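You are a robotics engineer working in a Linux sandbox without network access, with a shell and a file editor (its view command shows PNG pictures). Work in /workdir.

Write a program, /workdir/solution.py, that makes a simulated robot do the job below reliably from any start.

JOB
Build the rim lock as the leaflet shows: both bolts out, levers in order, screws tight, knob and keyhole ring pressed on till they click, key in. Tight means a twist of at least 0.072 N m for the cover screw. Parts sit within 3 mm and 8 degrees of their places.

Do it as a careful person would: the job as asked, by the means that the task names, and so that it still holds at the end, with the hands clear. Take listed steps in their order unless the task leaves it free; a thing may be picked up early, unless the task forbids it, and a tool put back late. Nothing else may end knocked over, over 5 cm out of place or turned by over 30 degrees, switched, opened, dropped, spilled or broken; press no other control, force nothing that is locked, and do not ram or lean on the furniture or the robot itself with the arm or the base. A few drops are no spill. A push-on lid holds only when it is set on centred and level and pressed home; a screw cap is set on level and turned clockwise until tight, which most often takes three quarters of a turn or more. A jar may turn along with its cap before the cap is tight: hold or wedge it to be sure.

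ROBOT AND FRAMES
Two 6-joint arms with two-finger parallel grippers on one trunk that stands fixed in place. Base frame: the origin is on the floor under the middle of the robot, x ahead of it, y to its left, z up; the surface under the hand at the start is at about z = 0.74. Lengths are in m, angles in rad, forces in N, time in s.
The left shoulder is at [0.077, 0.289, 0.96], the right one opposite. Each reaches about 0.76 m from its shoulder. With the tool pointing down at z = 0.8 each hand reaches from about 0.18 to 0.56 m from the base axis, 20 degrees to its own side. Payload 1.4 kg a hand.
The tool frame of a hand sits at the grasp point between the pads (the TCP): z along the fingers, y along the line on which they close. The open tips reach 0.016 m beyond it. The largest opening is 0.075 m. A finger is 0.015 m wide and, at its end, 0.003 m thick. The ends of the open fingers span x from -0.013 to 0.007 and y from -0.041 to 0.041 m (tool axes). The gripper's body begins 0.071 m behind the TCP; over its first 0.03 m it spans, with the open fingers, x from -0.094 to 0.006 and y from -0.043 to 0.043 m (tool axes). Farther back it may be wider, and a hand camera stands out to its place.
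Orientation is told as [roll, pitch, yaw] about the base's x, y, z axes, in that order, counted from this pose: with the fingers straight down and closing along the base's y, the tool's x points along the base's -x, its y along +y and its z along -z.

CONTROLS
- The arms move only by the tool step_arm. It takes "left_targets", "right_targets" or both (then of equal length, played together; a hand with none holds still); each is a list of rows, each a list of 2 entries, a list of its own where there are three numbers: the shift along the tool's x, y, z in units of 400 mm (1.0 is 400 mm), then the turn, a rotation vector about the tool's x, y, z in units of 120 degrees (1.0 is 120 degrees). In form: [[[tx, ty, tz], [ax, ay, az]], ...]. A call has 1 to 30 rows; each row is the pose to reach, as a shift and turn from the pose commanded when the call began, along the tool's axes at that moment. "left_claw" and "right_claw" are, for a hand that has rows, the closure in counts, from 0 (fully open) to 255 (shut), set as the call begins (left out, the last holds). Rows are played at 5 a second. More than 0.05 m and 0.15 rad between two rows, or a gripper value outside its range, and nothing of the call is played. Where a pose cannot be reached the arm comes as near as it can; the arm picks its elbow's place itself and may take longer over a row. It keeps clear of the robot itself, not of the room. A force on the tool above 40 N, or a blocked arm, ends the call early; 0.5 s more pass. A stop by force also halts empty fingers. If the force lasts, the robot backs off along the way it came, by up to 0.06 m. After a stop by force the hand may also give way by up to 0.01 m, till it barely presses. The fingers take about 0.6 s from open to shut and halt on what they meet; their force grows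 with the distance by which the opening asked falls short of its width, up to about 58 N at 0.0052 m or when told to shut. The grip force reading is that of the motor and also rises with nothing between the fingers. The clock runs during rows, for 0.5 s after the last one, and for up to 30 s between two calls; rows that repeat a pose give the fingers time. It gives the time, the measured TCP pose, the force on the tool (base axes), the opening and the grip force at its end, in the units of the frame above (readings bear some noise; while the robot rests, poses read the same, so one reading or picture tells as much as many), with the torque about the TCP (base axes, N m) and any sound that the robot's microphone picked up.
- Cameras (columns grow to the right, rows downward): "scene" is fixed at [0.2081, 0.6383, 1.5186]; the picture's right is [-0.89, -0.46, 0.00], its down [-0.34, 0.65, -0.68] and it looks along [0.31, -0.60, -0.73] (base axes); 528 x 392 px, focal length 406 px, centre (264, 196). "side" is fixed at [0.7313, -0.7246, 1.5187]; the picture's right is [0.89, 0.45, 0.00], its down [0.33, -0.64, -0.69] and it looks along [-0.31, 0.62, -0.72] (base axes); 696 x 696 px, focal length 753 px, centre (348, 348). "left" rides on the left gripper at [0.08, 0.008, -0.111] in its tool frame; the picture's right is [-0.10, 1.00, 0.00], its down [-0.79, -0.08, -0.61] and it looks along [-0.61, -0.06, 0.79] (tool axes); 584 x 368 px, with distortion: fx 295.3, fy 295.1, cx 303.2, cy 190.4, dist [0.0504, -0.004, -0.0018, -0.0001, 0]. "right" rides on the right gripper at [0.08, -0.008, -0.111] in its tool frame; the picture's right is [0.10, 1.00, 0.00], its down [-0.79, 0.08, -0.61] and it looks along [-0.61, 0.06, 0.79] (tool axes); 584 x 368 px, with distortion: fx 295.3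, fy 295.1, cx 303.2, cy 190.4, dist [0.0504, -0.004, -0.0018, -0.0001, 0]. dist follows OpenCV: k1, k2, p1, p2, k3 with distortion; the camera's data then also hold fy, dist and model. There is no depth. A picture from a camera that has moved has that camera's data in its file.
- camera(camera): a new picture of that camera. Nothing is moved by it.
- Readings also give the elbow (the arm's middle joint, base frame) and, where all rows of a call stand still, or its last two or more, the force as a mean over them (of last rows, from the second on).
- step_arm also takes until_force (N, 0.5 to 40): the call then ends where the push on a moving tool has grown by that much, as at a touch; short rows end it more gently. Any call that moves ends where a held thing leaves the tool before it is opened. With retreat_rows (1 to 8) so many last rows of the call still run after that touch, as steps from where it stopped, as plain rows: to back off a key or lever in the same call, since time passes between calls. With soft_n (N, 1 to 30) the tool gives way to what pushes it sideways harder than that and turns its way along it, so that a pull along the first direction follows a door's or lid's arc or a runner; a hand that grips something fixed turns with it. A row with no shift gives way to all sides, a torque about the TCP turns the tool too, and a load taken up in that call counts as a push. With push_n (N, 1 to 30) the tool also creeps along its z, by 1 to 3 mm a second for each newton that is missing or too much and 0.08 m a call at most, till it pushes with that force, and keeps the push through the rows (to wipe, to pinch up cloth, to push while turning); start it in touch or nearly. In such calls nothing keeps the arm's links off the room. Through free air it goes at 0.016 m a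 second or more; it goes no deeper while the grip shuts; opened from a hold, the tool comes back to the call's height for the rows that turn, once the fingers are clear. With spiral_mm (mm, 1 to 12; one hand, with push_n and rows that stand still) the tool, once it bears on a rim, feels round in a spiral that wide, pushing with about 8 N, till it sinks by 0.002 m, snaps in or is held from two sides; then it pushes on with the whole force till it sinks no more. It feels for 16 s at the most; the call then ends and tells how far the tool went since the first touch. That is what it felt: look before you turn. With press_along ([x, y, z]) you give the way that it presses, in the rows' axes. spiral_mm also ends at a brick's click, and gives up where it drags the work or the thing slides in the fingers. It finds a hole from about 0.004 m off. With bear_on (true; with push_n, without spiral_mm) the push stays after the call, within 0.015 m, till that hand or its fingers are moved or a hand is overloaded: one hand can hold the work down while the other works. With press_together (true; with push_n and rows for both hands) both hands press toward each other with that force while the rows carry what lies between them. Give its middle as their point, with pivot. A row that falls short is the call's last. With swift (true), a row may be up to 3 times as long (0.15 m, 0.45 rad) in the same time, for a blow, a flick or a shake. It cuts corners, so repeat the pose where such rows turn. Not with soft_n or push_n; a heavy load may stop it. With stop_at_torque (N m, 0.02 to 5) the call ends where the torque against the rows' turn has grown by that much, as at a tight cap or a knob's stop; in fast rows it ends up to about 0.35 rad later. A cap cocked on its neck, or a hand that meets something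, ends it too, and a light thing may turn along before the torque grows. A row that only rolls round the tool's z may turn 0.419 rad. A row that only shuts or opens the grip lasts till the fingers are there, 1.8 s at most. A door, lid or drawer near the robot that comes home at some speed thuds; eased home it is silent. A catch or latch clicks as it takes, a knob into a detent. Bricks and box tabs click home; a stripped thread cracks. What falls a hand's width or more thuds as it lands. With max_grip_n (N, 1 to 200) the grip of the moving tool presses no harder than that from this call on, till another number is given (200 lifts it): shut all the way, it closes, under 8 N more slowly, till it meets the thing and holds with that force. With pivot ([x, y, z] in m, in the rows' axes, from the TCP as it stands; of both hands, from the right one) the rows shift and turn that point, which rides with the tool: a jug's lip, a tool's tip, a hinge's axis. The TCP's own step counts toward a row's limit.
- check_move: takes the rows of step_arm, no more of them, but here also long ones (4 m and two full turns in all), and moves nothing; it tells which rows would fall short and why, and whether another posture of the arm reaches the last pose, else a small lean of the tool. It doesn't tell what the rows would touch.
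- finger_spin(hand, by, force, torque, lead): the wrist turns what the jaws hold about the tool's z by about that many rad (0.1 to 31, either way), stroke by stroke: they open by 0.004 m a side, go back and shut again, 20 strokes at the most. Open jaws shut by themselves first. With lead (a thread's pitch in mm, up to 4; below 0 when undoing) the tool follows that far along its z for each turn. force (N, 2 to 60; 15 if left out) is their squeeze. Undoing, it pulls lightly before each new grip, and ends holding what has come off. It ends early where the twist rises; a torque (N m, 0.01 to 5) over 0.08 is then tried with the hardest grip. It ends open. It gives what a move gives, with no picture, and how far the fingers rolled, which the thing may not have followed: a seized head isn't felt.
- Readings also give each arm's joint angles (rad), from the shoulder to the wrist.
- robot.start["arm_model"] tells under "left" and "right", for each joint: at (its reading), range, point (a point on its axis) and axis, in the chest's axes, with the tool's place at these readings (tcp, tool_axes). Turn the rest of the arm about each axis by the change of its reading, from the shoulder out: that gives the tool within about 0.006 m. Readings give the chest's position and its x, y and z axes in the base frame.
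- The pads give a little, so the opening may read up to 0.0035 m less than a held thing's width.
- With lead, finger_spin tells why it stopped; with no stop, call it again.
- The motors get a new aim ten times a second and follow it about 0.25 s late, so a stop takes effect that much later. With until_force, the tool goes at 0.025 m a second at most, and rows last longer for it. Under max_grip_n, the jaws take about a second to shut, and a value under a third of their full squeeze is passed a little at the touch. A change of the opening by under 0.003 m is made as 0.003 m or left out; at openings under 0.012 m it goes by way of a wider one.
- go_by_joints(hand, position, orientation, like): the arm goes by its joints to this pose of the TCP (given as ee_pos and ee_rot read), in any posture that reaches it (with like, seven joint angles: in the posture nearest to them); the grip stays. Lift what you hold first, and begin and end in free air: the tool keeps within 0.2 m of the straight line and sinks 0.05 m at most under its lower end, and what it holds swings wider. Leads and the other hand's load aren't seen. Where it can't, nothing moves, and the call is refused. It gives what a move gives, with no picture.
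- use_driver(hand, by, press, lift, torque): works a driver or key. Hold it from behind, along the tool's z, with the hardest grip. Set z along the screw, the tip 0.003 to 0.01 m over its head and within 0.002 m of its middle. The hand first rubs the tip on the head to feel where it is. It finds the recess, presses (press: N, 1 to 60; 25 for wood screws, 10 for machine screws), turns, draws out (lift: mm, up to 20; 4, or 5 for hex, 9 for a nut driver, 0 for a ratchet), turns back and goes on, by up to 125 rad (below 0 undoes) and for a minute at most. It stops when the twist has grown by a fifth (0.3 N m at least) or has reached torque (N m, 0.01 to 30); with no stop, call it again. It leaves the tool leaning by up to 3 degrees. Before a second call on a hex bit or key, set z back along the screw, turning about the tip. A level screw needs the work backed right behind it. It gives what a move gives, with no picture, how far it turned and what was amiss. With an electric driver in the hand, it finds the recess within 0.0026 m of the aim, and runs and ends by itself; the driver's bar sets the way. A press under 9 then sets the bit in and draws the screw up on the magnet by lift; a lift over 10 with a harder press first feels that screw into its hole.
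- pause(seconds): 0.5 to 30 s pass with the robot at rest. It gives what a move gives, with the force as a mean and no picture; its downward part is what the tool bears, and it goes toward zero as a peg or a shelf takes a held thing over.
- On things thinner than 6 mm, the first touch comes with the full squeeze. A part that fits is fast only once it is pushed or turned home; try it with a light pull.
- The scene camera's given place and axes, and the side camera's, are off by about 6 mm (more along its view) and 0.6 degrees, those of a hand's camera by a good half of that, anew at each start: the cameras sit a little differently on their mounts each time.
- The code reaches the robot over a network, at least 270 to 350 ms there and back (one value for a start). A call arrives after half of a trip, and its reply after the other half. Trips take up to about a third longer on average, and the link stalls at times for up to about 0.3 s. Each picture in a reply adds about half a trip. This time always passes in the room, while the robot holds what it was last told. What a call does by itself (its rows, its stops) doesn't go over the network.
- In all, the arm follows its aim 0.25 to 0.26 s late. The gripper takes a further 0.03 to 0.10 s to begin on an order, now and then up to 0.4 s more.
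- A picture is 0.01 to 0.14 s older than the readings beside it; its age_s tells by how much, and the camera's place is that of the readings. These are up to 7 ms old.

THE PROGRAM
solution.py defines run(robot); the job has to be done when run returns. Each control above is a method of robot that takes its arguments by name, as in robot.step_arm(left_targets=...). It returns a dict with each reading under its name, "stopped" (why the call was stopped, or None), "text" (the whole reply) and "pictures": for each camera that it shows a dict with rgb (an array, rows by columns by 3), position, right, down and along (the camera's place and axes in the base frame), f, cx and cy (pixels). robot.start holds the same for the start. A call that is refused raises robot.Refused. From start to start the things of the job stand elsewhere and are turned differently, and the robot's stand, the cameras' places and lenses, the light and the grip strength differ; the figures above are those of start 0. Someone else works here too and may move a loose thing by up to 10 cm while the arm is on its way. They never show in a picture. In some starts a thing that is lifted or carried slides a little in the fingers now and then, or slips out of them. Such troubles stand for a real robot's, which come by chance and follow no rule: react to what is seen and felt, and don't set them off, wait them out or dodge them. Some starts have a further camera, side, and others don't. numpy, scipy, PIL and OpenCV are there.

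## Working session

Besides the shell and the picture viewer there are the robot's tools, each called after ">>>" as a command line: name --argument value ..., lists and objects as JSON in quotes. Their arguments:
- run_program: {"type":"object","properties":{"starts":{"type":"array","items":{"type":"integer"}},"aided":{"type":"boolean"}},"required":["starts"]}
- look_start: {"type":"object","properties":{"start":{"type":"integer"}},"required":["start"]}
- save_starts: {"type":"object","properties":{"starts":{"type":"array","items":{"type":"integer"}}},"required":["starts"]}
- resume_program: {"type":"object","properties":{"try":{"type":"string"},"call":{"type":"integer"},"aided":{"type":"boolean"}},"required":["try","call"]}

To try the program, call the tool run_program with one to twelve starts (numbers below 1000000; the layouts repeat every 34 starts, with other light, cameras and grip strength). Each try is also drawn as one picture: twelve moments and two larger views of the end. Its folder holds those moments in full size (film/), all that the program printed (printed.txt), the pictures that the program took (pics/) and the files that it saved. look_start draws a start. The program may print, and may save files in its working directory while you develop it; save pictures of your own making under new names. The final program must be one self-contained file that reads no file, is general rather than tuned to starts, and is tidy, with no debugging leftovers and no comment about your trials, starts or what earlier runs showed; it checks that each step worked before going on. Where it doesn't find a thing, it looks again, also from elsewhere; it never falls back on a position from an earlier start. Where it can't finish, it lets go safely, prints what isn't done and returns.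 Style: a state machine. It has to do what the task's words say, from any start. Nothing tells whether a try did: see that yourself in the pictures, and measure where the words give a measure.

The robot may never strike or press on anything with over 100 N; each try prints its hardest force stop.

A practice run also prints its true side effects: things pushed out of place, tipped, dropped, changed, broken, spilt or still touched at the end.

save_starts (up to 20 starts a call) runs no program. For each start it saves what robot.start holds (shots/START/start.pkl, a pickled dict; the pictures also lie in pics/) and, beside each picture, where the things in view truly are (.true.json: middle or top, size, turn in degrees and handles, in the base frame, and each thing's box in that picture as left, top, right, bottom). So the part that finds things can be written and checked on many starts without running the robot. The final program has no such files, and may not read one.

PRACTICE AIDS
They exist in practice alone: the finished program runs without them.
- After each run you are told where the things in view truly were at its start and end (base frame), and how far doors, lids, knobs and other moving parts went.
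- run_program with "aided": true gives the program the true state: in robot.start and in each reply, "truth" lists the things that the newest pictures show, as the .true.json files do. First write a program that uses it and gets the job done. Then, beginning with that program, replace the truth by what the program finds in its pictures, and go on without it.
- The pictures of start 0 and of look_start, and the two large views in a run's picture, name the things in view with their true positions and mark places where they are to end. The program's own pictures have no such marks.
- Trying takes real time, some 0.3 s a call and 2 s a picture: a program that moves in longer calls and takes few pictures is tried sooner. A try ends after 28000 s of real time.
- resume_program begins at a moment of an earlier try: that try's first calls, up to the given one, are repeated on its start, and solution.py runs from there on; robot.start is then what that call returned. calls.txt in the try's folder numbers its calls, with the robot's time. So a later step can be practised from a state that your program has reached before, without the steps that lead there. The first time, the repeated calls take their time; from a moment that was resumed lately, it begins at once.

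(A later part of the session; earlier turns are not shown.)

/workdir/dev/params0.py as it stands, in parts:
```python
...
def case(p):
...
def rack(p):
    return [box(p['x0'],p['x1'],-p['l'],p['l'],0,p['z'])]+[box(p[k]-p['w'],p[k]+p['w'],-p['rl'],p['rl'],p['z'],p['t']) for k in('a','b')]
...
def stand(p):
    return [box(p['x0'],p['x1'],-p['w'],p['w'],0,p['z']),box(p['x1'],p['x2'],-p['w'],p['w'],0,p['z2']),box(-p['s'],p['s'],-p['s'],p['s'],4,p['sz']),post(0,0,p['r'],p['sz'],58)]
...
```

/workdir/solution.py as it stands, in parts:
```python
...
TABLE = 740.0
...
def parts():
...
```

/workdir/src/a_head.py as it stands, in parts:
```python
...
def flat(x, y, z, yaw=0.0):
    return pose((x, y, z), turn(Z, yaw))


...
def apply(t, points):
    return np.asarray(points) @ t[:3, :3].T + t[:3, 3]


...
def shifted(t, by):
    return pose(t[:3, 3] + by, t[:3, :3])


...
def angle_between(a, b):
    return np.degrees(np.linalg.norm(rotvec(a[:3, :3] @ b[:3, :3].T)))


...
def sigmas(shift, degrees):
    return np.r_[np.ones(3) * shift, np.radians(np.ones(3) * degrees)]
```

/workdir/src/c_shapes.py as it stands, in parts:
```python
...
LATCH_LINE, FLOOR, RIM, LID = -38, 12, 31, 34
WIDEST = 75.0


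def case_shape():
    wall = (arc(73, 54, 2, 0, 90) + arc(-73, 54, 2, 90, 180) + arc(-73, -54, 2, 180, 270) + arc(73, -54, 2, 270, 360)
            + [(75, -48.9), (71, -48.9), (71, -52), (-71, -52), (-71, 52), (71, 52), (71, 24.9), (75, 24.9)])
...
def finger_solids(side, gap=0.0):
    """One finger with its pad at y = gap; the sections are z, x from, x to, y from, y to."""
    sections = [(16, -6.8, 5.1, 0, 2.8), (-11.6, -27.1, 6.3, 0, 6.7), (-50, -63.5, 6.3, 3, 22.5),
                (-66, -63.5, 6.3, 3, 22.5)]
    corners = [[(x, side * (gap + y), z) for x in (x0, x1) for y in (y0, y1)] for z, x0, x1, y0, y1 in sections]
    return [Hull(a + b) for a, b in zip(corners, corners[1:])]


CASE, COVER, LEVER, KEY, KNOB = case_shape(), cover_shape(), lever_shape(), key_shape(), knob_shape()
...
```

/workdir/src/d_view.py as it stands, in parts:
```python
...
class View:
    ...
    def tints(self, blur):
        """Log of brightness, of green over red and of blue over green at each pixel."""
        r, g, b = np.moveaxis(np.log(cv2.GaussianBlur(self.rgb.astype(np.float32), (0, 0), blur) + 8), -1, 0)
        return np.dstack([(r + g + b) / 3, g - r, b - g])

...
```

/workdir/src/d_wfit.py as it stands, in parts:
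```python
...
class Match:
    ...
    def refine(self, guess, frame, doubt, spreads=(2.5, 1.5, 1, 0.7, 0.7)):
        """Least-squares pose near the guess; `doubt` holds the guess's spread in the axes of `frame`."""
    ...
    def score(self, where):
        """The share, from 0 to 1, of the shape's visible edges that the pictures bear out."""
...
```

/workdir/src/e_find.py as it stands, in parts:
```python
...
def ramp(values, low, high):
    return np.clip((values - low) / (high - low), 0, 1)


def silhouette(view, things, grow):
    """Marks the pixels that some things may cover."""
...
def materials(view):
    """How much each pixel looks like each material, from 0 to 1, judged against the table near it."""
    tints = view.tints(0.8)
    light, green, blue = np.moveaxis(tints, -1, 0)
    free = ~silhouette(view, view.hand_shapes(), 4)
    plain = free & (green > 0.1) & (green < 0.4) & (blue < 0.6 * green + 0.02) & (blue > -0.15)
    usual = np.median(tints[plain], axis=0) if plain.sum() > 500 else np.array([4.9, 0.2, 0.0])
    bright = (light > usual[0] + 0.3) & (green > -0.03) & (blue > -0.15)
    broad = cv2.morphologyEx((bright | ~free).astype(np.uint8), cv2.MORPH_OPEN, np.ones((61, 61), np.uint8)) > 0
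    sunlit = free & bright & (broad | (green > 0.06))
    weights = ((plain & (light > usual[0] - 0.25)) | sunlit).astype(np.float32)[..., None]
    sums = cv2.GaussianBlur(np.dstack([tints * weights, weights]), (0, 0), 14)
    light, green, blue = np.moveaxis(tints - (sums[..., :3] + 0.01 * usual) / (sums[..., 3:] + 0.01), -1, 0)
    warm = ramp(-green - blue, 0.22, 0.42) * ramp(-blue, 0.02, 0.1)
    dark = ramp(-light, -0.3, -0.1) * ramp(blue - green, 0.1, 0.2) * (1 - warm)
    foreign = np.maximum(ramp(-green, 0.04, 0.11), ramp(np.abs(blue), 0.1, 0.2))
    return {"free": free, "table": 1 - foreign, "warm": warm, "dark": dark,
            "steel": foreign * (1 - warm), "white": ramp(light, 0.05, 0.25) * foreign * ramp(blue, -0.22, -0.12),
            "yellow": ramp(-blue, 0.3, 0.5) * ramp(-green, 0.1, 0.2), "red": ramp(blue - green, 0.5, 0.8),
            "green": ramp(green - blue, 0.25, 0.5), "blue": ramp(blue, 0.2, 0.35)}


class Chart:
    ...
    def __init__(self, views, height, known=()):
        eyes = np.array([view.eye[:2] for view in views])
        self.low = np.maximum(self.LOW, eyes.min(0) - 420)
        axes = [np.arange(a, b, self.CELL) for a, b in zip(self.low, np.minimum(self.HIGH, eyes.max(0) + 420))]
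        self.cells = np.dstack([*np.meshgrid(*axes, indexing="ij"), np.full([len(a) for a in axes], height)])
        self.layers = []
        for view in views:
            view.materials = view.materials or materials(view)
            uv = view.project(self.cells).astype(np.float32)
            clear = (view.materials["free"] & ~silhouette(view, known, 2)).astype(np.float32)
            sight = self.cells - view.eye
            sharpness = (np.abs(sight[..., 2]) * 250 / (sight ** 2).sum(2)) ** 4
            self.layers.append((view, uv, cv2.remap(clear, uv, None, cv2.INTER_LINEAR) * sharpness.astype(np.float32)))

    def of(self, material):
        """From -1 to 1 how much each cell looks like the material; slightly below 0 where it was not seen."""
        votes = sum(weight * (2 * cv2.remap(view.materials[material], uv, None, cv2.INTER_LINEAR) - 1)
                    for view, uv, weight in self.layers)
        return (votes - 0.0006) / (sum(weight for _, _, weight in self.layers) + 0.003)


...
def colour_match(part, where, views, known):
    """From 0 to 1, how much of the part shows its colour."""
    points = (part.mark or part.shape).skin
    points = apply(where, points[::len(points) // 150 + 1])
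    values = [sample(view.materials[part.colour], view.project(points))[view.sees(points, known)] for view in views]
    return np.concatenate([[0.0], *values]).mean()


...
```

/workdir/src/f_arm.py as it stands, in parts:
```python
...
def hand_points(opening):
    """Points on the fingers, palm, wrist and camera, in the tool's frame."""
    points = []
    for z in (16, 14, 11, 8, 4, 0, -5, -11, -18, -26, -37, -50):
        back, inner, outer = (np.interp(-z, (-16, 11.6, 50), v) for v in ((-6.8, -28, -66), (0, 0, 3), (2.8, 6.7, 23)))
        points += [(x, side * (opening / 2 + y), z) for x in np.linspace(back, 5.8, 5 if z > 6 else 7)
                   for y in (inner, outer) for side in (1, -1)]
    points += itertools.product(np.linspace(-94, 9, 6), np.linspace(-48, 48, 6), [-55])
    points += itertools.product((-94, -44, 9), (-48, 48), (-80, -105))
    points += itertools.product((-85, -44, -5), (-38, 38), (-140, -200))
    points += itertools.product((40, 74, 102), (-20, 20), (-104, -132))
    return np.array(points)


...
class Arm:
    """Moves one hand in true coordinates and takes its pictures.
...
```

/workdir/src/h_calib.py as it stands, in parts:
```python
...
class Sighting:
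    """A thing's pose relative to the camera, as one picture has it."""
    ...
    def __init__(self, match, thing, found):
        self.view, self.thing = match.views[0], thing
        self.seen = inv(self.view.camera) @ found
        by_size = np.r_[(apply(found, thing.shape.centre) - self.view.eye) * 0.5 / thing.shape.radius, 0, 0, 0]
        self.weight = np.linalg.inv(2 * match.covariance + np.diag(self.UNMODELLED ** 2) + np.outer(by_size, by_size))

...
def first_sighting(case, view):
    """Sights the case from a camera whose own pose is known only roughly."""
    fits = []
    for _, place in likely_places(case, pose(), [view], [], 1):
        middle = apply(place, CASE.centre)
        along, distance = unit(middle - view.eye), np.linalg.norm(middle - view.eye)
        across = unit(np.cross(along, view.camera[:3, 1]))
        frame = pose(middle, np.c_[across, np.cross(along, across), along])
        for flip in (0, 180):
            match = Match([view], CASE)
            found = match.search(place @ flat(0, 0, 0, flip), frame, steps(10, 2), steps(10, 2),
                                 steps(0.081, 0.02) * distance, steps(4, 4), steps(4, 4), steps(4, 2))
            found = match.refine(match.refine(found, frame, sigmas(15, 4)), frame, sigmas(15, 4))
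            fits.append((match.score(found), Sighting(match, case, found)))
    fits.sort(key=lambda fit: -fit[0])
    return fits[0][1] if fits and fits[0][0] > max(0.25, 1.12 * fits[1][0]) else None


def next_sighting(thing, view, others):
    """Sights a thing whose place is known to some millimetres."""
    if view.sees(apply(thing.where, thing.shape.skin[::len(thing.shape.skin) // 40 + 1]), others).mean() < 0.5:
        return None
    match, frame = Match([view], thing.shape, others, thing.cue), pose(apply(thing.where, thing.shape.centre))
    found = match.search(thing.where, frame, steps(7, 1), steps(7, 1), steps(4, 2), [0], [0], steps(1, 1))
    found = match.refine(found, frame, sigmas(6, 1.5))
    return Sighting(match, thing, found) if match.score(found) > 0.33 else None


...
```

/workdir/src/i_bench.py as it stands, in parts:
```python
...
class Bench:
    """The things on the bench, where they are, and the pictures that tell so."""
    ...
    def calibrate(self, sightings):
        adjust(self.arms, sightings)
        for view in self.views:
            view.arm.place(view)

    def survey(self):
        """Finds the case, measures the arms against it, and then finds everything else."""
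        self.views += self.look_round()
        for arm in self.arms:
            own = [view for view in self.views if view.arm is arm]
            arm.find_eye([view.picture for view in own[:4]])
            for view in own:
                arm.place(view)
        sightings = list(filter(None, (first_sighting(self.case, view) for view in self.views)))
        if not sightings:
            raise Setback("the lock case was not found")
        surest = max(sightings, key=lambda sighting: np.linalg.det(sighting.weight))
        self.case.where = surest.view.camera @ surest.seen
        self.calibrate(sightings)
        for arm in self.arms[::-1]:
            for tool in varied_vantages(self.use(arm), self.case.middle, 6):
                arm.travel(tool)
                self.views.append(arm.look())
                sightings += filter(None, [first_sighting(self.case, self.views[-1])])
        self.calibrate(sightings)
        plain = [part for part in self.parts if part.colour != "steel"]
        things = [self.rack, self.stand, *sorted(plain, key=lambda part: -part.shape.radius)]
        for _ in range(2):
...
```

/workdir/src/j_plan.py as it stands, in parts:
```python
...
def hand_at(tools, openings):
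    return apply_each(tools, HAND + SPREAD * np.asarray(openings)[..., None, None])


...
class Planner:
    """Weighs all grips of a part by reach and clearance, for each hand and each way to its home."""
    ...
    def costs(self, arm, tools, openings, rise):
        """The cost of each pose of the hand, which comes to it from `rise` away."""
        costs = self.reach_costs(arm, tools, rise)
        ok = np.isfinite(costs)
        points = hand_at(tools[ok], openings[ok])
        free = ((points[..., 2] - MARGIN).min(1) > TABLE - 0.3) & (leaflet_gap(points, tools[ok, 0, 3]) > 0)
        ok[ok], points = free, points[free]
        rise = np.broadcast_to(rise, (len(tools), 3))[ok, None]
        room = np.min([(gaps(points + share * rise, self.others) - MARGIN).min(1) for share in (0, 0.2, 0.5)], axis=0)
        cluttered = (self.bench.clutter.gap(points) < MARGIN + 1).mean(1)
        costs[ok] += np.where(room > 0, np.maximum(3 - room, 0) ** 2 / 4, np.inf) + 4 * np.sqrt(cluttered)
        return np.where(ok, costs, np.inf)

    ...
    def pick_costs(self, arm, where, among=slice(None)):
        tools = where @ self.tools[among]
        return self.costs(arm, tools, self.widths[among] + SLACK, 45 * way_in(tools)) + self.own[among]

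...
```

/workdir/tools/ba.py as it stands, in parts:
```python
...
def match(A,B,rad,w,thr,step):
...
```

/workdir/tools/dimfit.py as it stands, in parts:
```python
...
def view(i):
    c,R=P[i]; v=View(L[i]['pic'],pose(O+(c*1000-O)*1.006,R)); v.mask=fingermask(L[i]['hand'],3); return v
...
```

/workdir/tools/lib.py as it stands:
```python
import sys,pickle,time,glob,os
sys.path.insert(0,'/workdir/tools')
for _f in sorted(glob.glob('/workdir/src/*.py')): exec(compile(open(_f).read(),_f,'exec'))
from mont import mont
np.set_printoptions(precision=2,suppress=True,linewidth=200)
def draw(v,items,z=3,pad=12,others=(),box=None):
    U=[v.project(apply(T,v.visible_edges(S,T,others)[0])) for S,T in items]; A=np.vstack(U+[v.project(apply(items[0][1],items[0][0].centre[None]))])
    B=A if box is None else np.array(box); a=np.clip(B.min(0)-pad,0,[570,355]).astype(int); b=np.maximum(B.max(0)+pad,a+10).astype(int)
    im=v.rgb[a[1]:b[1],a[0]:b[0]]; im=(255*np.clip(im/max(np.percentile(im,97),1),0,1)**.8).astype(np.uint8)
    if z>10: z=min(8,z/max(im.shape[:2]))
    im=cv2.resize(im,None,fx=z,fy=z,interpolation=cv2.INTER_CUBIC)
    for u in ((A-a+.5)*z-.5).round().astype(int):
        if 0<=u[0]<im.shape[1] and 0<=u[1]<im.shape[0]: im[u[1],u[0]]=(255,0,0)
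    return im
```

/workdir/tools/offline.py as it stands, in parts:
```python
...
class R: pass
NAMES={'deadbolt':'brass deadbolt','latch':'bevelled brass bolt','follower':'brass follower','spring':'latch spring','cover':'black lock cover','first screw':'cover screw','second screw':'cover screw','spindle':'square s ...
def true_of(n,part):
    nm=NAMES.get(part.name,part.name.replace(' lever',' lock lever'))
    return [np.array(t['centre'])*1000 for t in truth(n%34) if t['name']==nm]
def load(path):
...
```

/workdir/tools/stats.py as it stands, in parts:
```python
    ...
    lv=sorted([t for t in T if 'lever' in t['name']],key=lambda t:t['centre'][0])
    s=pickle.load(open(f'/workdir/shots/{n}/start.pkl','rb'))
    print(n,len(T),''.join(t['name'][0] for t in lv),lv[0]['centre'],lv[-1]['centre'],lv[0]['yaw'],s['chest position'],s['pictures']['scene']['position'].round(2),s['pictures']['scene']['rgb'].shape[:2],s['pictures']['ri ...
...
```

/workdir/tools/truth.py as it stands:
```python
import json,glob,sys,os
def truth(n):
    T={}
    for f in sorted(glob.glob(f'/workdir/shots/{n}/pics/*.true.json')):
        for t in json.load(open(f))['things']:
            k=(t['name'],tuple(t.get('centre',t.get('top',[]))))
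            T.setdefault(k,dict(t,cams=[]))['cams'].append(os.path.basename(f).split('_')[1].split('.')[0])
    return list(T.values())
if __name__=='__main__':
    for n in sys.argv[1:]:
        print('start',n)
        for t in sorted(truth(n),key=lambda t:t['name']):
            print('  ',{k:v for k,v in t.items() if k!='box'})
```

View /tmp/a.png

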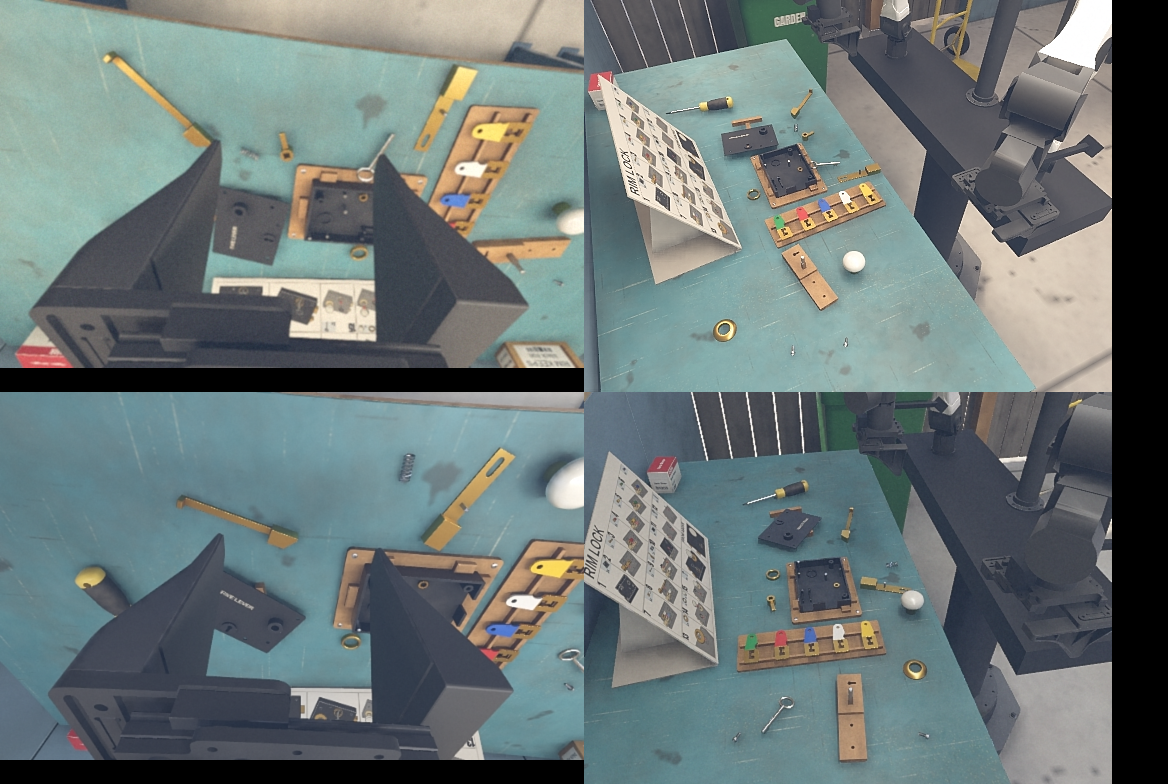

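```bash
cd /workdir && python - <<'E'
s=open('/workdir/src/e_find.py').read()
s=s.replace('''    plain = free & (green > 0.1) & (green < 0.4) & (blue < 0.6 * green + 0.02) & (blue > -0.15)
    usual = np.median(tints[plain], axis=0) if plain.sum() > 500 else np.array([4.9, 0.2, 0.0])
    bright = (light > usual[0] + 0.3) & (green > -0.03) & (blue > -0.15)
''','''    teal = free & (green > 0.1) & (green < 0.45) & (blue < 0.7 * green + 0.02) & (blue > -0.15)
    usual = np.median(tints[teal], axis=0) if teal.sum() > 500 else np.array([4.9, 0.2, 0.0])
    plain = free & (np.abs(green - usual[1]) < 0.09) & (np.abs(blue - usual[2]) < 0.06)
    bright = (light > usual[0] + 0.3) & (green > -0.03) & (blue > -0.15)
''')
s=s.replace('''    return {"free": free, "table": 1 - foreign, "warm": warm, "dark": dark,
            "steel": foreign * (1 - warm), "white": ramp(light, 0.05, 0.25) * foreign * ramp(blue, -0.22, -0.12),
            "yellow": ramp(-blue, 0.3, 0.5) * ramp(-green, 0.1, 0.2), "red": ramp(blue - green, 0.5, 0.8),
            "green": ramp(green - blue, 0.25, 0.5), "blue": ramp(blue, 0.2, 0.35)}
''','''    shares = {"free": free, "table": 1 - foreign, "warm": warm, "dark": dark, "steel": foreign * (1 - warm),
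              "white": ramp(light, 0.05, 0.25) * foreign * ramp(blue, -0.22, -0.12),
              "yellow": ramp(-blue, 0.3, 0.5) * ramp(-green, 0.1, 0.2), "red": ramp(blue - green, 0.5, 0.8),
              "green": ramp(green - blue, 0.25, 0.5), "blue": ramp(blue, 0.2, 0.35)}
    return {name: (share * 255).astype(np.uint8) for name, share in shares.items()}
''').replace("each material, from 0 to 1, judged","each material, from 0 to 255, judged")
s=s.replace('clear = (view.materials["free"] & ~silhouette(view, known, 2))','clear = ((view.materials["free"] > 0) & ~silhouette(view, known, 2))')
s=s.replace("(2 * cv2.remap(view.materials[material], uv, None, cv2.INTER_LINEAR) - 1)","(cv2.remap(view.materials[material], uv, None, cv2.INTER_LINEAR) / np.float32(127.5) - 1)")
s=s.replace("np.concatenate([[0.0], *values]).mean()","np.concatenate([[0.0], *values]).mean() / 255")
open('/workdir/src/e_find.py','w').write(s)
s=open('/workdir/src/i_bench.py').read()
s=s.replace('''        surest = max(sightings, key=lambda sighting: np.linalg.det(sighting.weight))
        self.case.where = surest.view.camera @ surest.seen
        self.calibrate(sightings)
''','''        self.settle_case(sightings)
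''').replace('''        self.calibrate(sightings)
        plain =''','''        self.settle_case(sightings)
        plain =''')
s=s.replace('''    def survey(self):''','''    def settle_case(self, sightings):
        """Calibrates on the largest group of sightings of the case that agree."""
        poses = [sighting.view.camera @ sighting.seen for sighting in sightings]
        agree = np.array([[np.linalg.norm((a - b)[:3, 3]) < 50 and angle_between(a, b) < 15 for b in poses] for a in poses])
        best = np.argmax(agree @ [sighting.score for sighting in sightings])
        self.case.where = poses[best]
        self.calibrate(list(itertools.compress(sightings, agree[best])))

    def survey(self):''')
open('/workdir/src/i_bench.py','w').write(s)
s=open('/workdir/src/h_calib.py').read()
s=s.replace("self.view, self.thing = match.views[0], thing","self.view, self.thing, self.score = match.views[0], thing, match.score(found)")
s=s.replace('''            fits.append((match.score(found), Sighting(match, case, found)))
    fits.sort(key=lambda fit: -fit[0])
    return fits[0][1] if fits and fits[0][0] > max(0.25, 1.12 * fits[1][0]) else None
''','''            fits.append(Sighting(match, case, found))
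    fits.sort(key=lambda fit: -fit.score)
    return fits[0] if fits and fits[0].score > max(0.28, 1.12 * fits[1].score) else None
''')
s=s.replace('''    found = match.refine(found, frame, sigmas(6, 1.5))
    return Sighting(match, thing, found) if match.score(found) > 0.33 else None
''','''    sighting = Sighting(match, thing, match.refine(found, frame, sigmas(6, 1.5)))
    return sighting if sighting.score > 0.33 else None
''')
open('/workdir/src/h_calib.py','w').write(s)
E
cat > tools/layouts.py <<'E'
from offline import *
CASES=pickle.load(open('/workdir/dev/cases.pkl','rb')); CASES[23]=(520,-95,90); CASES[29]=(450,-140,90)
class NoClutter:
    def gap(self,p): return np.full(p.shape[:-1],99.)
def layout(n):
    r=R(); r.start=pickle.load(open(f'/workdir/shots/{n}/start.pkl','rb')); B=Bench([Arm(r,s) for s in('right','left')]); B.clutter=NoClutter()
    rng=np.random.default_rng(n); T=truth(n); used=[]
    lev=[t for t in T if 'lever' in t['name']]; yaw=lev[0]['yaw']+180
    B.case.where=flat(*CASES[n][:2],TABLE,CASES[n][2])
    for p in B.parts:
        ts=[t for t in T if t['name']==NAMES.get(p.name,p.name.replace(' lever',' lock lever')) and t not in used]
        if not ts: continue
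        t=ts[0]; used.append(t); y=t['yaw']+{'follower':90}.get(p.name,180)
        if p.name in('key','first screw','second screw'): y=rng.uniform(0,360)
        W=flat(0,0,TABLE,y)@p.rests[0]; d=np.array(t['centre'])*1000-apply(W,p.shape.centre)
        p.where=shifted(W,d*(1,1,p.name in('cover','spindle')))
    B.rack.where=shifted(B.named['blue lever'].where,-14*Z); B.stand.where=shifted(B.named['spindle'].where,-4*Z)
    return B
def att(T): 
    z=T[:3,2]; return '%2.0f°'%np.degrees(np.arccos(-z[2]))
E
cat > /tmp/t.py <<'E'
import sys; sys.path.insert(0,'/workdir/tools')
from layouts import *
for n in map(int,sys.argv[1:]):
    B=layout(n); out=[]; t0=time.time()
    for p in B.parts:
        if p.where is not None:
            try:
                pl=Planner(B,p).best(); kind='H' if pl.taker else 'R' if pl.stop is not None else ''
                out.append('%s:%s%s%.1f'%(p.name[:3],pl.arm.side[0],kind,pl.cost))
            except Setback as e: out.append(p.name[:3]+':XXX')
        p.where=B.case.where@p.home
    print(n,' '.join(out),'%.0fs'%(time.time()-t0),flush=True)
E
OMP_NUM_THREADS=1 timeout 500 python /tmp/t.py 0 12
```

```text
0 dea:rR7.9 red:r1.2 yel:r0.8 gre:l2.2 blu:r1.1 whi:r0.9 lat:r1.1 fol:r0.3 spr:r2.0 cov:r0.7 fir:l2.7 sec:r2.5 spi:l2.1 ros:XXX kno:l2.0 key:lH6.3 5s
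12 dea:r0.7 red:r2.3 yel:r0.9 gre:XXX blu:r1.5 whi:r1.0 lat:r1.6 fol:r0.5 spr:r5.5 cov:r0.7 fir:r2.5 sec:l2.8 spi:lR4.8 ros:XXX kno:lR3.8 key:lH6.5 7s
```

```bash
cd /workdir && cat > /tmp/t4.py <<'E'
import sys; sys.path.insert(0,'/workdir/tools')
from layouts import *
print([COVER.gap(np.array([[0,0,z]]))[0] for z in np.arange(2,7,.25)])
B=layout(0)
for p in B.parts[:13]: p.where=B.case.where@p.home
p=B.named['rose']; P=Planner(B,p)
print(np.isfinite(P.own).sum(),[np.isfinite(h).sum() for h in P.home.values()],[np.isfinite(P.pick_costs(a,p.where)).sum() for a in B.arms])
print([ (hand_at(g.tool,g.width)[:,2].min().round(2)) for g in p.grips[::2]])
E
python /tmp/t4.py
```

```text
[np.float64(-0.5), np.float64(-0.5), np.float64(-0.5), np.float64(0.5), np.float64(0.5), np.float64(0.5), np.float64(0.5), np.float64(0.5), np.float64(1.5), np.float64(1.5), np.float64(1.5), np.float64(2.5), np.float64(2.5), np.float64(2.5), np.float64(2.5), np.float64(2.5), np.float64(3.5), np.float64(3.5), np.float64(3.5), np.float64(4.5)]
720 [np.int64(672), np.int64(96)] [np.int64(0), np.int64(0)]
[np.float64(-3.92), np.float64(-0.52), np.float64(-0.5), np.float64(-0.42), np.float64(-0.32), np.float64(-0.21), np.float64(-0.11), np.float64(0.07), np.float64(-0.02), np.float64(-0.02), np.float64(-0.03), np.float64(-0.04), np.float64(-0.04), np.float64(-11.45), np.float64(-26.0)]
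```

```bash
cd /workdir && python - <<'E'
s=open('/workdir/src/f_arm.py').read()
s=s.replace('''        back, inner, outer = (np.interp(-z, (-16, 11.6, 50), v) for v in ((-6.8, -28, -66), (0, 0, 3), (2.8, 6.7, 23)))
        points += [(x, side * (opening / 2 + y), z) for x in np.linspace(back, 5.8, 5 if z > 6 else 7)
''','''        back, front, inner, outer = (np.interp(-z, -FINGER[:, 0], column) for column in FINGER.T[1:])
        points += [(x, side * (opening / 2 + y), z) for x in np.linspace(back, front, 5 if z > 6 else 7)
''')
open('/workdir/src/f_arm.py','w').write(s)
s=open('/workdir/src/c_shapes.py').read()
i=s.index('    """One finger with its pad'); j=s.index("    corners = [[(x, side")
s=s[:i]+'    """One finger with its pad at y = gap."""\n'+s[j:].replace("in sections]","in FINGER]")
s=s.replace("WIDEST = 75.0\n","""WIDEST = 75.0
# Sections through a finger, in the tool's frame: z, x from, x to, y from, y to.
FINGER = np.array([(16, -6.8, 5.1, 0, 2.8), (-11.6, -27.1, 6.3, 0, 6.7), (-50, -63.5, 6.3, 3, 22.5),
                   (-66, -63.5, 6.3, 3, 22.5)])
""")
open('/workdir/src/c_shapes.py','w').write(s)
s=open('/workdir/src/j_plan.py').read()
s=s.replace("> TABLE - 0.3)","> TABLE - 0.5)")
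open('/workdir/src/j_plan.py','w').write(s)
E
export OMP_NUM_THREADS=1; timeout 550 python /tmp/t.py $(seq 0 16) > /tmp/o1 & timeout 550 python /tmp/t.py $(seq 17 33) >/tmp/o2; wait; cat /tmp/o1 /tmp/o2 | awk '{s=$1; for(i=2;i<NF;i++){ if ($i ~ /XXX|R|H/ || substr($i,6)+0>3) s=s" "$i}; print s}'
```

```text
0 dea:rR7.9 ros:lR5.1 key:lH6.3
1 gre:XXX lat:r3.5 fir:XXX sec:XXX key:lH6.5
2 key:lH6.7
3 fir:r3.3 key:rH8.5
4 dea:r4.4 key:lH6.8
5 gre:XXX spr:XXX key:rH13.0
6 gre:XXX fir:lR6.6 sec:XXX ros:lR4.9 key:rH7.2
7 key:rH8.5
8 gre:lR6.1 lat:r3.2 spr:r3.2 key:lH6.4
9 dea:r4.6 gre:lR8.0 fir:rR7.2 key:lH6.4
10 gre:lR8.1 sec:XXX key:lH6.7
11 gre:XXX fir:lR7.1 key:rH8.7
12 gre:XXX spr:r5.5 spi:lR4.8 kno:lR3.8 key:lH6.5
13 gre:XXX lat:rR4.3 cov:rR4.1 fir:lR7.2 key:lH7.1
14 dea:rR3.6 fir:lR7.2 key:rH6.5
15 fir:l3.6 sec:rR6.8 key:lH6.4
16 fir:lR6.6 key:lH6.4
17 spr:XXX fir:l3.7 key:lH6.2
18 gre:rR8.0 spr:XXX sec:XXX kno:lR4.0 key:lH8.2
19 key:lH6.4
20 lat:lR5.0 key:XXX
21 kno:XXX key:lH7.9
22 gre:XXX key:lH6.4
23 red:l3.1 fir:lR6.5 sec:lR8.1 ros:XXX key:lH6.4
24 fir:XXX key:lH7.2
25 key:lH6.3
26 dea:XXX gre:lR7.4 fir:XXX sec:l3.1 key:lH6.3
27 lat:r3.5 cov:r3.4 fir:lR7.4 sec:rR7.1 key:lH6.3
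28 red:lR7.5 gre:XXX spr:r3.3 fir:XXX sec:lR6.3 ros:XXX key:lH6.5
29 gre:XXX fir:XXX key:lH8.0
30 gre:XXX lat:r3.5 spr:rR7.4 fir:lR6.4 ros:XXX key:lH6.3
31 fir:lR6.2 key:lH10.5
32 key:rH6.3
33 sec:lR7.1 key:lH6.7
```

```bash
cd /workdir; ls; ls src tools dev runs; wc -l src/*.py; cat src/a_head.py src/b_shape.py
```

```text
dev
pics
runs
shots
solution.py
src
start0
tools
dev:
cases.pkl
kin0.py
params0.py
survey.py

runs:
003_start0
004_start0
005_start0
006_start0
007_start0
008_start0
009_start0
010_start1
011_start9
012_start0
012_start12
012_start15
012_start22

src:
a_head.py
b_shape.py
c_shapes.py
d_view.py
d_wfit.py
e_find.py
e_kin.py
f_arm.py
g_parts.py
h_calib.py
i_bench.py
j_plan.py

tools:
ba.py
dimfit.py
fitparts.py
kinfit.py
layouts.py
lib.py
mont.py
offline.py
ortho.py
sfm.py
stats.py
truth.py
   95 src/a_head.py
  240 src/b_shape.py
   76 src/c_shapes.py
  119 src/d_view.py
   71 src/d_wfit.py
  143 src/e_find.py
   64 src/e_kin.py
  220 src/f_arm.py
  150 src/g_parts.py
   84 src/h_calib.py
  114 src/i_bench.py
  189 src/j_plan.py
 1565 total
"""Builds the rim lock with two arms, guided by the hand cameras.

Lengths are in millimetres and poses are 4x4 matrices in the robot's base frame.
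"""
import itertools
from dataclasses import dataclass, field

import cv2
import numpy as np
from scipy import ndimage
from scipy.spatial import ConvexHull
from scipy.spatial.transform import Rotation

TABLE = 740.0
X, Y, Z = np.eye(3)
HAND_DOWN = np.diag([-1.0, 1.0, -1.0])


class Setback(Exception):
    """A step did not work out; the state machine may try it again."""


# ---------------------------------------------------------------- poses

def unit(v):
    return v / (np.linalg.norm(v, axis=-1, keepdims=True) + 1e-12)


def rot(vector):
    return Rotation.from_rotvec(vector).as_matrix()


def turn(axis, degrees):
    return rot(np.asarray(axis) * np.radians(degrees))


def rotvec(matrix):
    return Rotation.from_matrix(matrix).as_rotvec()


def pose(p=(0, 0, 0), r=None):
    t = np.eye(4)
    t[:3, 3] = p
    if r is not None:
        t[:3, :3] = r
    return t


def flat(x, y, z, yaw=0.0):
    return pose((x, y, z), turn(Z, yaw))


def inv(t):
    return pose(-t[:3, :3].T @ t[:3, 3], t[:3, :3].T)


def apply(t, points):
    return np.asarray(points) @ t[:3, :3].T + t[:3, 3]


def apply_each(poses, points):
    return points @ np.swapaxes(poses[..., :3, :3], -1, -2) + poses[..., None, :3, 3]


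def shifted(t, by):
    return pose(t[:3, 3] + by, t[:3, :3])


def nudged(t, twist, about):
    """Shifts t by twist[:3] and turns it by twist[3:] round the point `about`."""
    r = rot(twist[3:])
    return pose(about + twist[:3] + r @ (t[:3, 3] - about), r @ t[:3, :3])


def twist_between(a, b, point):
    """The shift of a point of a thing, and its turn, as it goes from pose a to pose b."""
    return np.r_[apply(b, point) - apply(a, point), rotvec(b[:3, :3] @ a[:3, :3].T)]


def angle_between(a, b):
    return np.degrees(np.linalg.norm(rotvec(a[:3, :3] @ b[:3, :3].T)))


def heading(v):
    return np.degrees(np.arctan2(v[1], v[0]))


def steps(limit, step):
    return np.arange(-int(limit / step), int(limit / step) + 1) * step


def sigmas(shift, degrees):
    return np.r_[np.ones(3) * shift, np.radians(np.ones(3) * degrees)]


# ---------------------------------------------------------------- solid shapes

def arc(x, y, radius, start=0, end=360):
    count = max(3, int(abs(end - start) / 15) + 1)
    angles = np.radians(np.linspace(start, end, count))
    points = np.c_[x + radius * np.cos(angles), y + radius * np.sin(angles)]
    return [tuple(p) for p in (points[:-1] if abs(end - start) == 360 else points)]


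def rect(x0, x1, y0, y1, radius=0.0):
    if not radius:
        return [(x0, y0), (x1, y0), (x1, y1), (x0, y1)]
    r = radius
    return (arc(x0 + r, y0 + r, r, 180, 270) + arc(x1 - r, y0 + r, r, 270, 360)
            + arc(x1 - r, y1 - r, r, 0, 90) + arc(x0 + r, y1 - r, r, 90, 180))


def encloses(loop, u, v):
    inside = np.zeros(np.broadcast(u, v).shape, bool)
    for (u0, v0), (u1, v1) in zip(loop, np.roll(loop, -1, 0)):
        if v0 != v1:
            inside ^= ((v0 > v) != (v1 > v)) & (u < u0 + (v - v0) * (u1 - u0) / (v1 - v0))
    return inside


def sides(loop):
    """Yields each side of a loop with its outward normal and that of the side before."""
    ends = np.roll(loop, -1, 0)
    normals = unit((ends - loop)[:, ::-1] * (1, -1))
    return zip(loop, ends, normals, np.roll(normals, 1, 0))


def between(a, b, spacing=1.0):
    count = max(1, round(np.linalg.norm(b - a) / spacing))
    return a + (b - a) * ((np.arange(count) + 0.5) / count)[:, None]


def crease(a, b, normal, other):
    """Rows of point, tangent and the normals of the two faces that meet there."""
    a, b = np.asarray(a, float), np.asarray(b, float)
    return [np.r_[p, unit(b - a), normal, other] for p in between(a, b)]


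class Prism:
    """An outline (anticlockwise) with holes, drawn out along z."""

    def __init__(self, outline, z0, z1, holes=()):
        self.loops = [np.array(outline, float)] + [np.array(h, float)[::-1] for h in holes]
        self.low = np.r_[self.loops[0].min(0), z0]
        self.high = np.r_[self.loops[0].max(0), z1]

    def contains(self, x, y, z):
        inside = np.logical_xor.reduce([encloses(loop, x, y) for loop in self.loops])
        return inside & (z > self.low[2]) & (z < self.high[2])

    def corners(self):
        return np.array([(*p, z) for p in self.loops[0] for z in (self.low[2], self.high[2])])

    def creases(self):
        z0, z1 = self.low[2], self.high[2]
        rows = []
        for a, b, normal, before in itertools.chain(*map(sides, self.loops)):
            rows += crease([*a, z1], [*b, z1], [*normal, 0], Z)
            rows += crease([*a, z0], [*b, z0], [*normal, 0], -Z)
            if normal @ before < 0.8:
                rows += crease([*a, z0], [*a, z1], [*normal, 0], [*before, 0])
        return rows

    def horizon(self, eye):
        return np.zeros((0, 9))


class Lathe:
    """A profile of (radius, z), anticlockwise, swept round an upright axis."""

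    def __init__(self, profile, x=0.0, y=0.0):
        self.profile = np.array(profile, float)
        self.centre = np.array([x, y, 0.0])
        radius = self.profile[:, 0].max()
        self.low = self.centre + (-radius, -radius, self.profile[:, 1].min())
        self.high = self.centre + (radius, radius, self.profile[:, 1].max())
        self.skin = np.array([[*p, *normal] for a, b, normal, _ in sides(self.profile)
                              for p in between(a, b) if abs(normal[0]) > 0.05 and p[0] > 0])

    def contains(self, x, y, z):
        return encloses(self.profile, np.hypot(x - self.centre[0], y - self.centre[1]) + 1e-6, z)

    def corners(self):
        return np.array([(*p, z) for radius, z in self.profile for p in arc(*self.centre[:2], radius)])

    def creases(self):
        rows = []
        for (radius, z), _, normal, before in sides(self.profile):
            if radius > 0 and normal @ before < 0.85:
                for a in np.linspace(0, 2 * np.pi, int(6.3 * radius) + 1, endpoint=False):
                    out = np.array([np.cos(a), np.sin(a), 0])
                    rows.append(np.r_[self.centre + out * radius + Z * z, -out[1], out[0], 0,
                                      out * normal[0] + Z * normal[1], out * before[0] + Z * before[1]])
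        return rows

    def horizon(self, eye):
        """Rows of point, tangent and normal where the surface turns away from the eye."""
        eye = eye - self.centre
        radius, z, n_out, n_up = self.skin.T
        cosine = (radius * n_out + (z - eye[2]) * n_up) / (n_out * (np.hypot(*eye[:2]) + 1e-6))
        keep = np.tile(np.abs(cosine) < 1, 2)
        swing = np.arccos(np.clip(cosine, -1, 1))
        a = (np.arctan2(eye[1], eye[0]) + np.r_[swing, -swing])[keep]
        radius, z, n_out, n_up = np.tile(self.skin, (2, 1))[keep].T[..., None]
        out = np.c_[np.cos(a), np.sin(a), 0 * a]
        points, normals = out * radius + Z * z, out * n_out + Z * n_up
        return np.c_[points + self.centre, unit(np.cross(normals, points - eye)), normals]


class Wire:
    """A round wire along a line of closely spaced points."""

    def __init__(self, points, radius):
        self.points, self.radius = np.array(points), radius
        self.low, self.high = self.points.min(0) - radius, self.points.max(0) + radius

    def contains(self, x, y, z):
        return np.any([(x - a) ** 2 + (y - b) ** 2 + (z - c) ** 2 < self.radius ** 2
                       for a, b, c in self.points], axis=0)

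    def corners(self):
        return self.points

    def creases(self):
        return []

    def horizon(self, eye):
        along = unit(np.gradient(self.points, axis=0))
        normals = unit(np.cross(along, eye - self.points))
        return np.vstack([np.c_[self.points + s * self.radius * normals, along, s * normals] for s in (1, -1)])


class Hull:
    """The convex hull of some points."""

    def __init__(self, points):
        self.hull = ConvexHull(points)
        self.low, self.high = self.hull.min_bound, self.hull.max_bound

    def contains(self, x, y, z):
        return np.all([a * x + b * y + c * z + d < 0 for a, b, c, d in self.hull.equations], axis=0)

    def corners(self):
        return self.hull.points

    def creases(self):
        rows, hull = [], self.hull
        for i, neighbours in enumerate(hull.neighbors):
            for k, j in enumerate(neighbours):
                if i < j and hull.equations[i, :3] @ hull.equations[j, :3] < 0.85:
                    a, b = hull.points[np.delete(hull.simplices[i], k)]
                    rows += crease(a, b, hull.equations[i, :3], hull.equations[j, :3])
        return rows

    def horizon(self, eye):
        return np.zeros((0, 9))


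def box(x0, x1, y0, y1, z0, z1):
    return Prism(rect(x0, x1, y0, y1), z0, z1)


def post(x, y, radius, z0, z1, bore=0.0, chamfer=0.0):
    top = [(radius, z1 - chamfer), (radius - chamfer, z1)] if chamfer else [(radius, z1)]
    return Lathe([(bore, z0), (radius, z0), *top, (bore, z1)], x, y)


class Shape:
    """A union of solids: its edges for the cameras, its voxels for hiding and clearance."""
    VOXEL = 0.5
    REACH = 12

    def __init__(self, *solids):
        self.solids = solids
        self.low = np.min([s.low for s in solids], axis=0)
        self.high = np.max([s.high for s in solids], axis=0)
        self.centre = (self.low + self.high) / 2
        self.radius = np.linalg.norm(self.high - self.centre)
        self.origin = np.floor(self.low) - 1
        self.voxels = np.zeros((np.ceil(self.high + 1 - self.origin) / self.VOXEL).astype(int), bool)
        for solid in solids:
            first, last = (((v - self.origin) / self.VOXEL).astype(int) for v in (solid.low, solid.high))
            block = tuple(slice(a, b + 1) for a, b in zip(first, last))
            self.voxels[block] |= solid.contains(*[o + (i + 0.5) * self.VOXEL
                                                   for o, i in zip(self.origin, np.ogrid[block])])
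        self.creases = self._outer_creases()
        self.corners = [solid.corners() for solid in solids]
        coarse = np.pad(self.voxels[::2, ::2, ::2], self.REACH)
        self.gaps = (ndimage.distance_transform_edt(~coarse) - 0.5).astype(np.float16)
        skin = np.argwhere(coarse & ~ndimage.binary_erosion(coarse)) - self.REACH + 0.25 + self.origin
        self.skin = skin[np.unique(skin // 3, axis=0, return_index=True)[1]]

    def _outer_creases(self):
        """Keeps the ridges and furrows of the union and drops the seams between solids."""
        rows = np.array([row for solid in self.solids for row in solid.creases()]).reshape(-1, 12)
        points, a, b = rows[:, :3], rows[:, 6:9], rows[:, 9:]
        across, out = unit(a - b), unit(a + b)
        filled = [np.any([s.contains(*(points + 0.2 * d).T) for s in self.solids], axis=0)
                  for d in (out, across, -across)]
        ridge = ~filled[0] & ~filled[1] & ~filled[2]
        furrow_a, furrow_b = filled[0] & ~filled[1] & filled[2], filled[0] & filled[1] & ~filled[2]
        rows[furrow_a, 9:] *= -1
        rows[furrow_b, 6:9] *= -1
        return rows[ridge | furrow_a | furrow_b]

    def edges(self, eye):
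        """Rows of point, tangent and outward direction of the edges that face the eye."""
        c = self.creases
        sight = unit(eye - c[:, :3])
        facing = np.maximum((c[:, 6:9] * sight).sum(1), (c[:, 9:] * sight).sum(1)) > 0.03
        c = c[facing]
        return np.vstack([np.c_[c[:, :6], unit(c[:, 6:9] + c[:, 9:])]] + [s.horizon(eye) for s in self.solids])

    def hides(self, points, eye):
        """Tells which of the points the shape hides from the eye."""
        sight = unit(eye - points) + 1e-9
        spans = (np.array([self.low, self.high])[:, None] - points) / sight
        enter, leave = np.maximum(spans.min(0).max(1), 0.5), spans.max(0).min(1)
        hidden = enter < leave
        if hidden.any():
            steps = np.arange(0, (leave - enter)[hidden].max(), 0.8)
            depth = np.minimum(enter[hidden, None] + steps, leave[hidden, None])
            cells = (points[hidden, None] - self.origin + sight[hidden, None] * depth[..., None]) / self.VOXEL
            hidden[hidden] = self.voxels[tuple(cells.astype(np.int32).T)].any(0)
        return hidden

    def gap(self, points):
        """Distance of each point from the shape, cut off at REACH."""
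        cells = np.rint(points - self.origin + self.REACH - 0.25).astype(int)
        near = ((cells >= 0) & (cells < self.gaps.shape)).all(-1)
        gaps = np.full(near.shape, float(self.REACH))
        gaps[near] = np.minimum(self.gaps[tuple(cells[near].T)], self.REACH)
        return gaps
```

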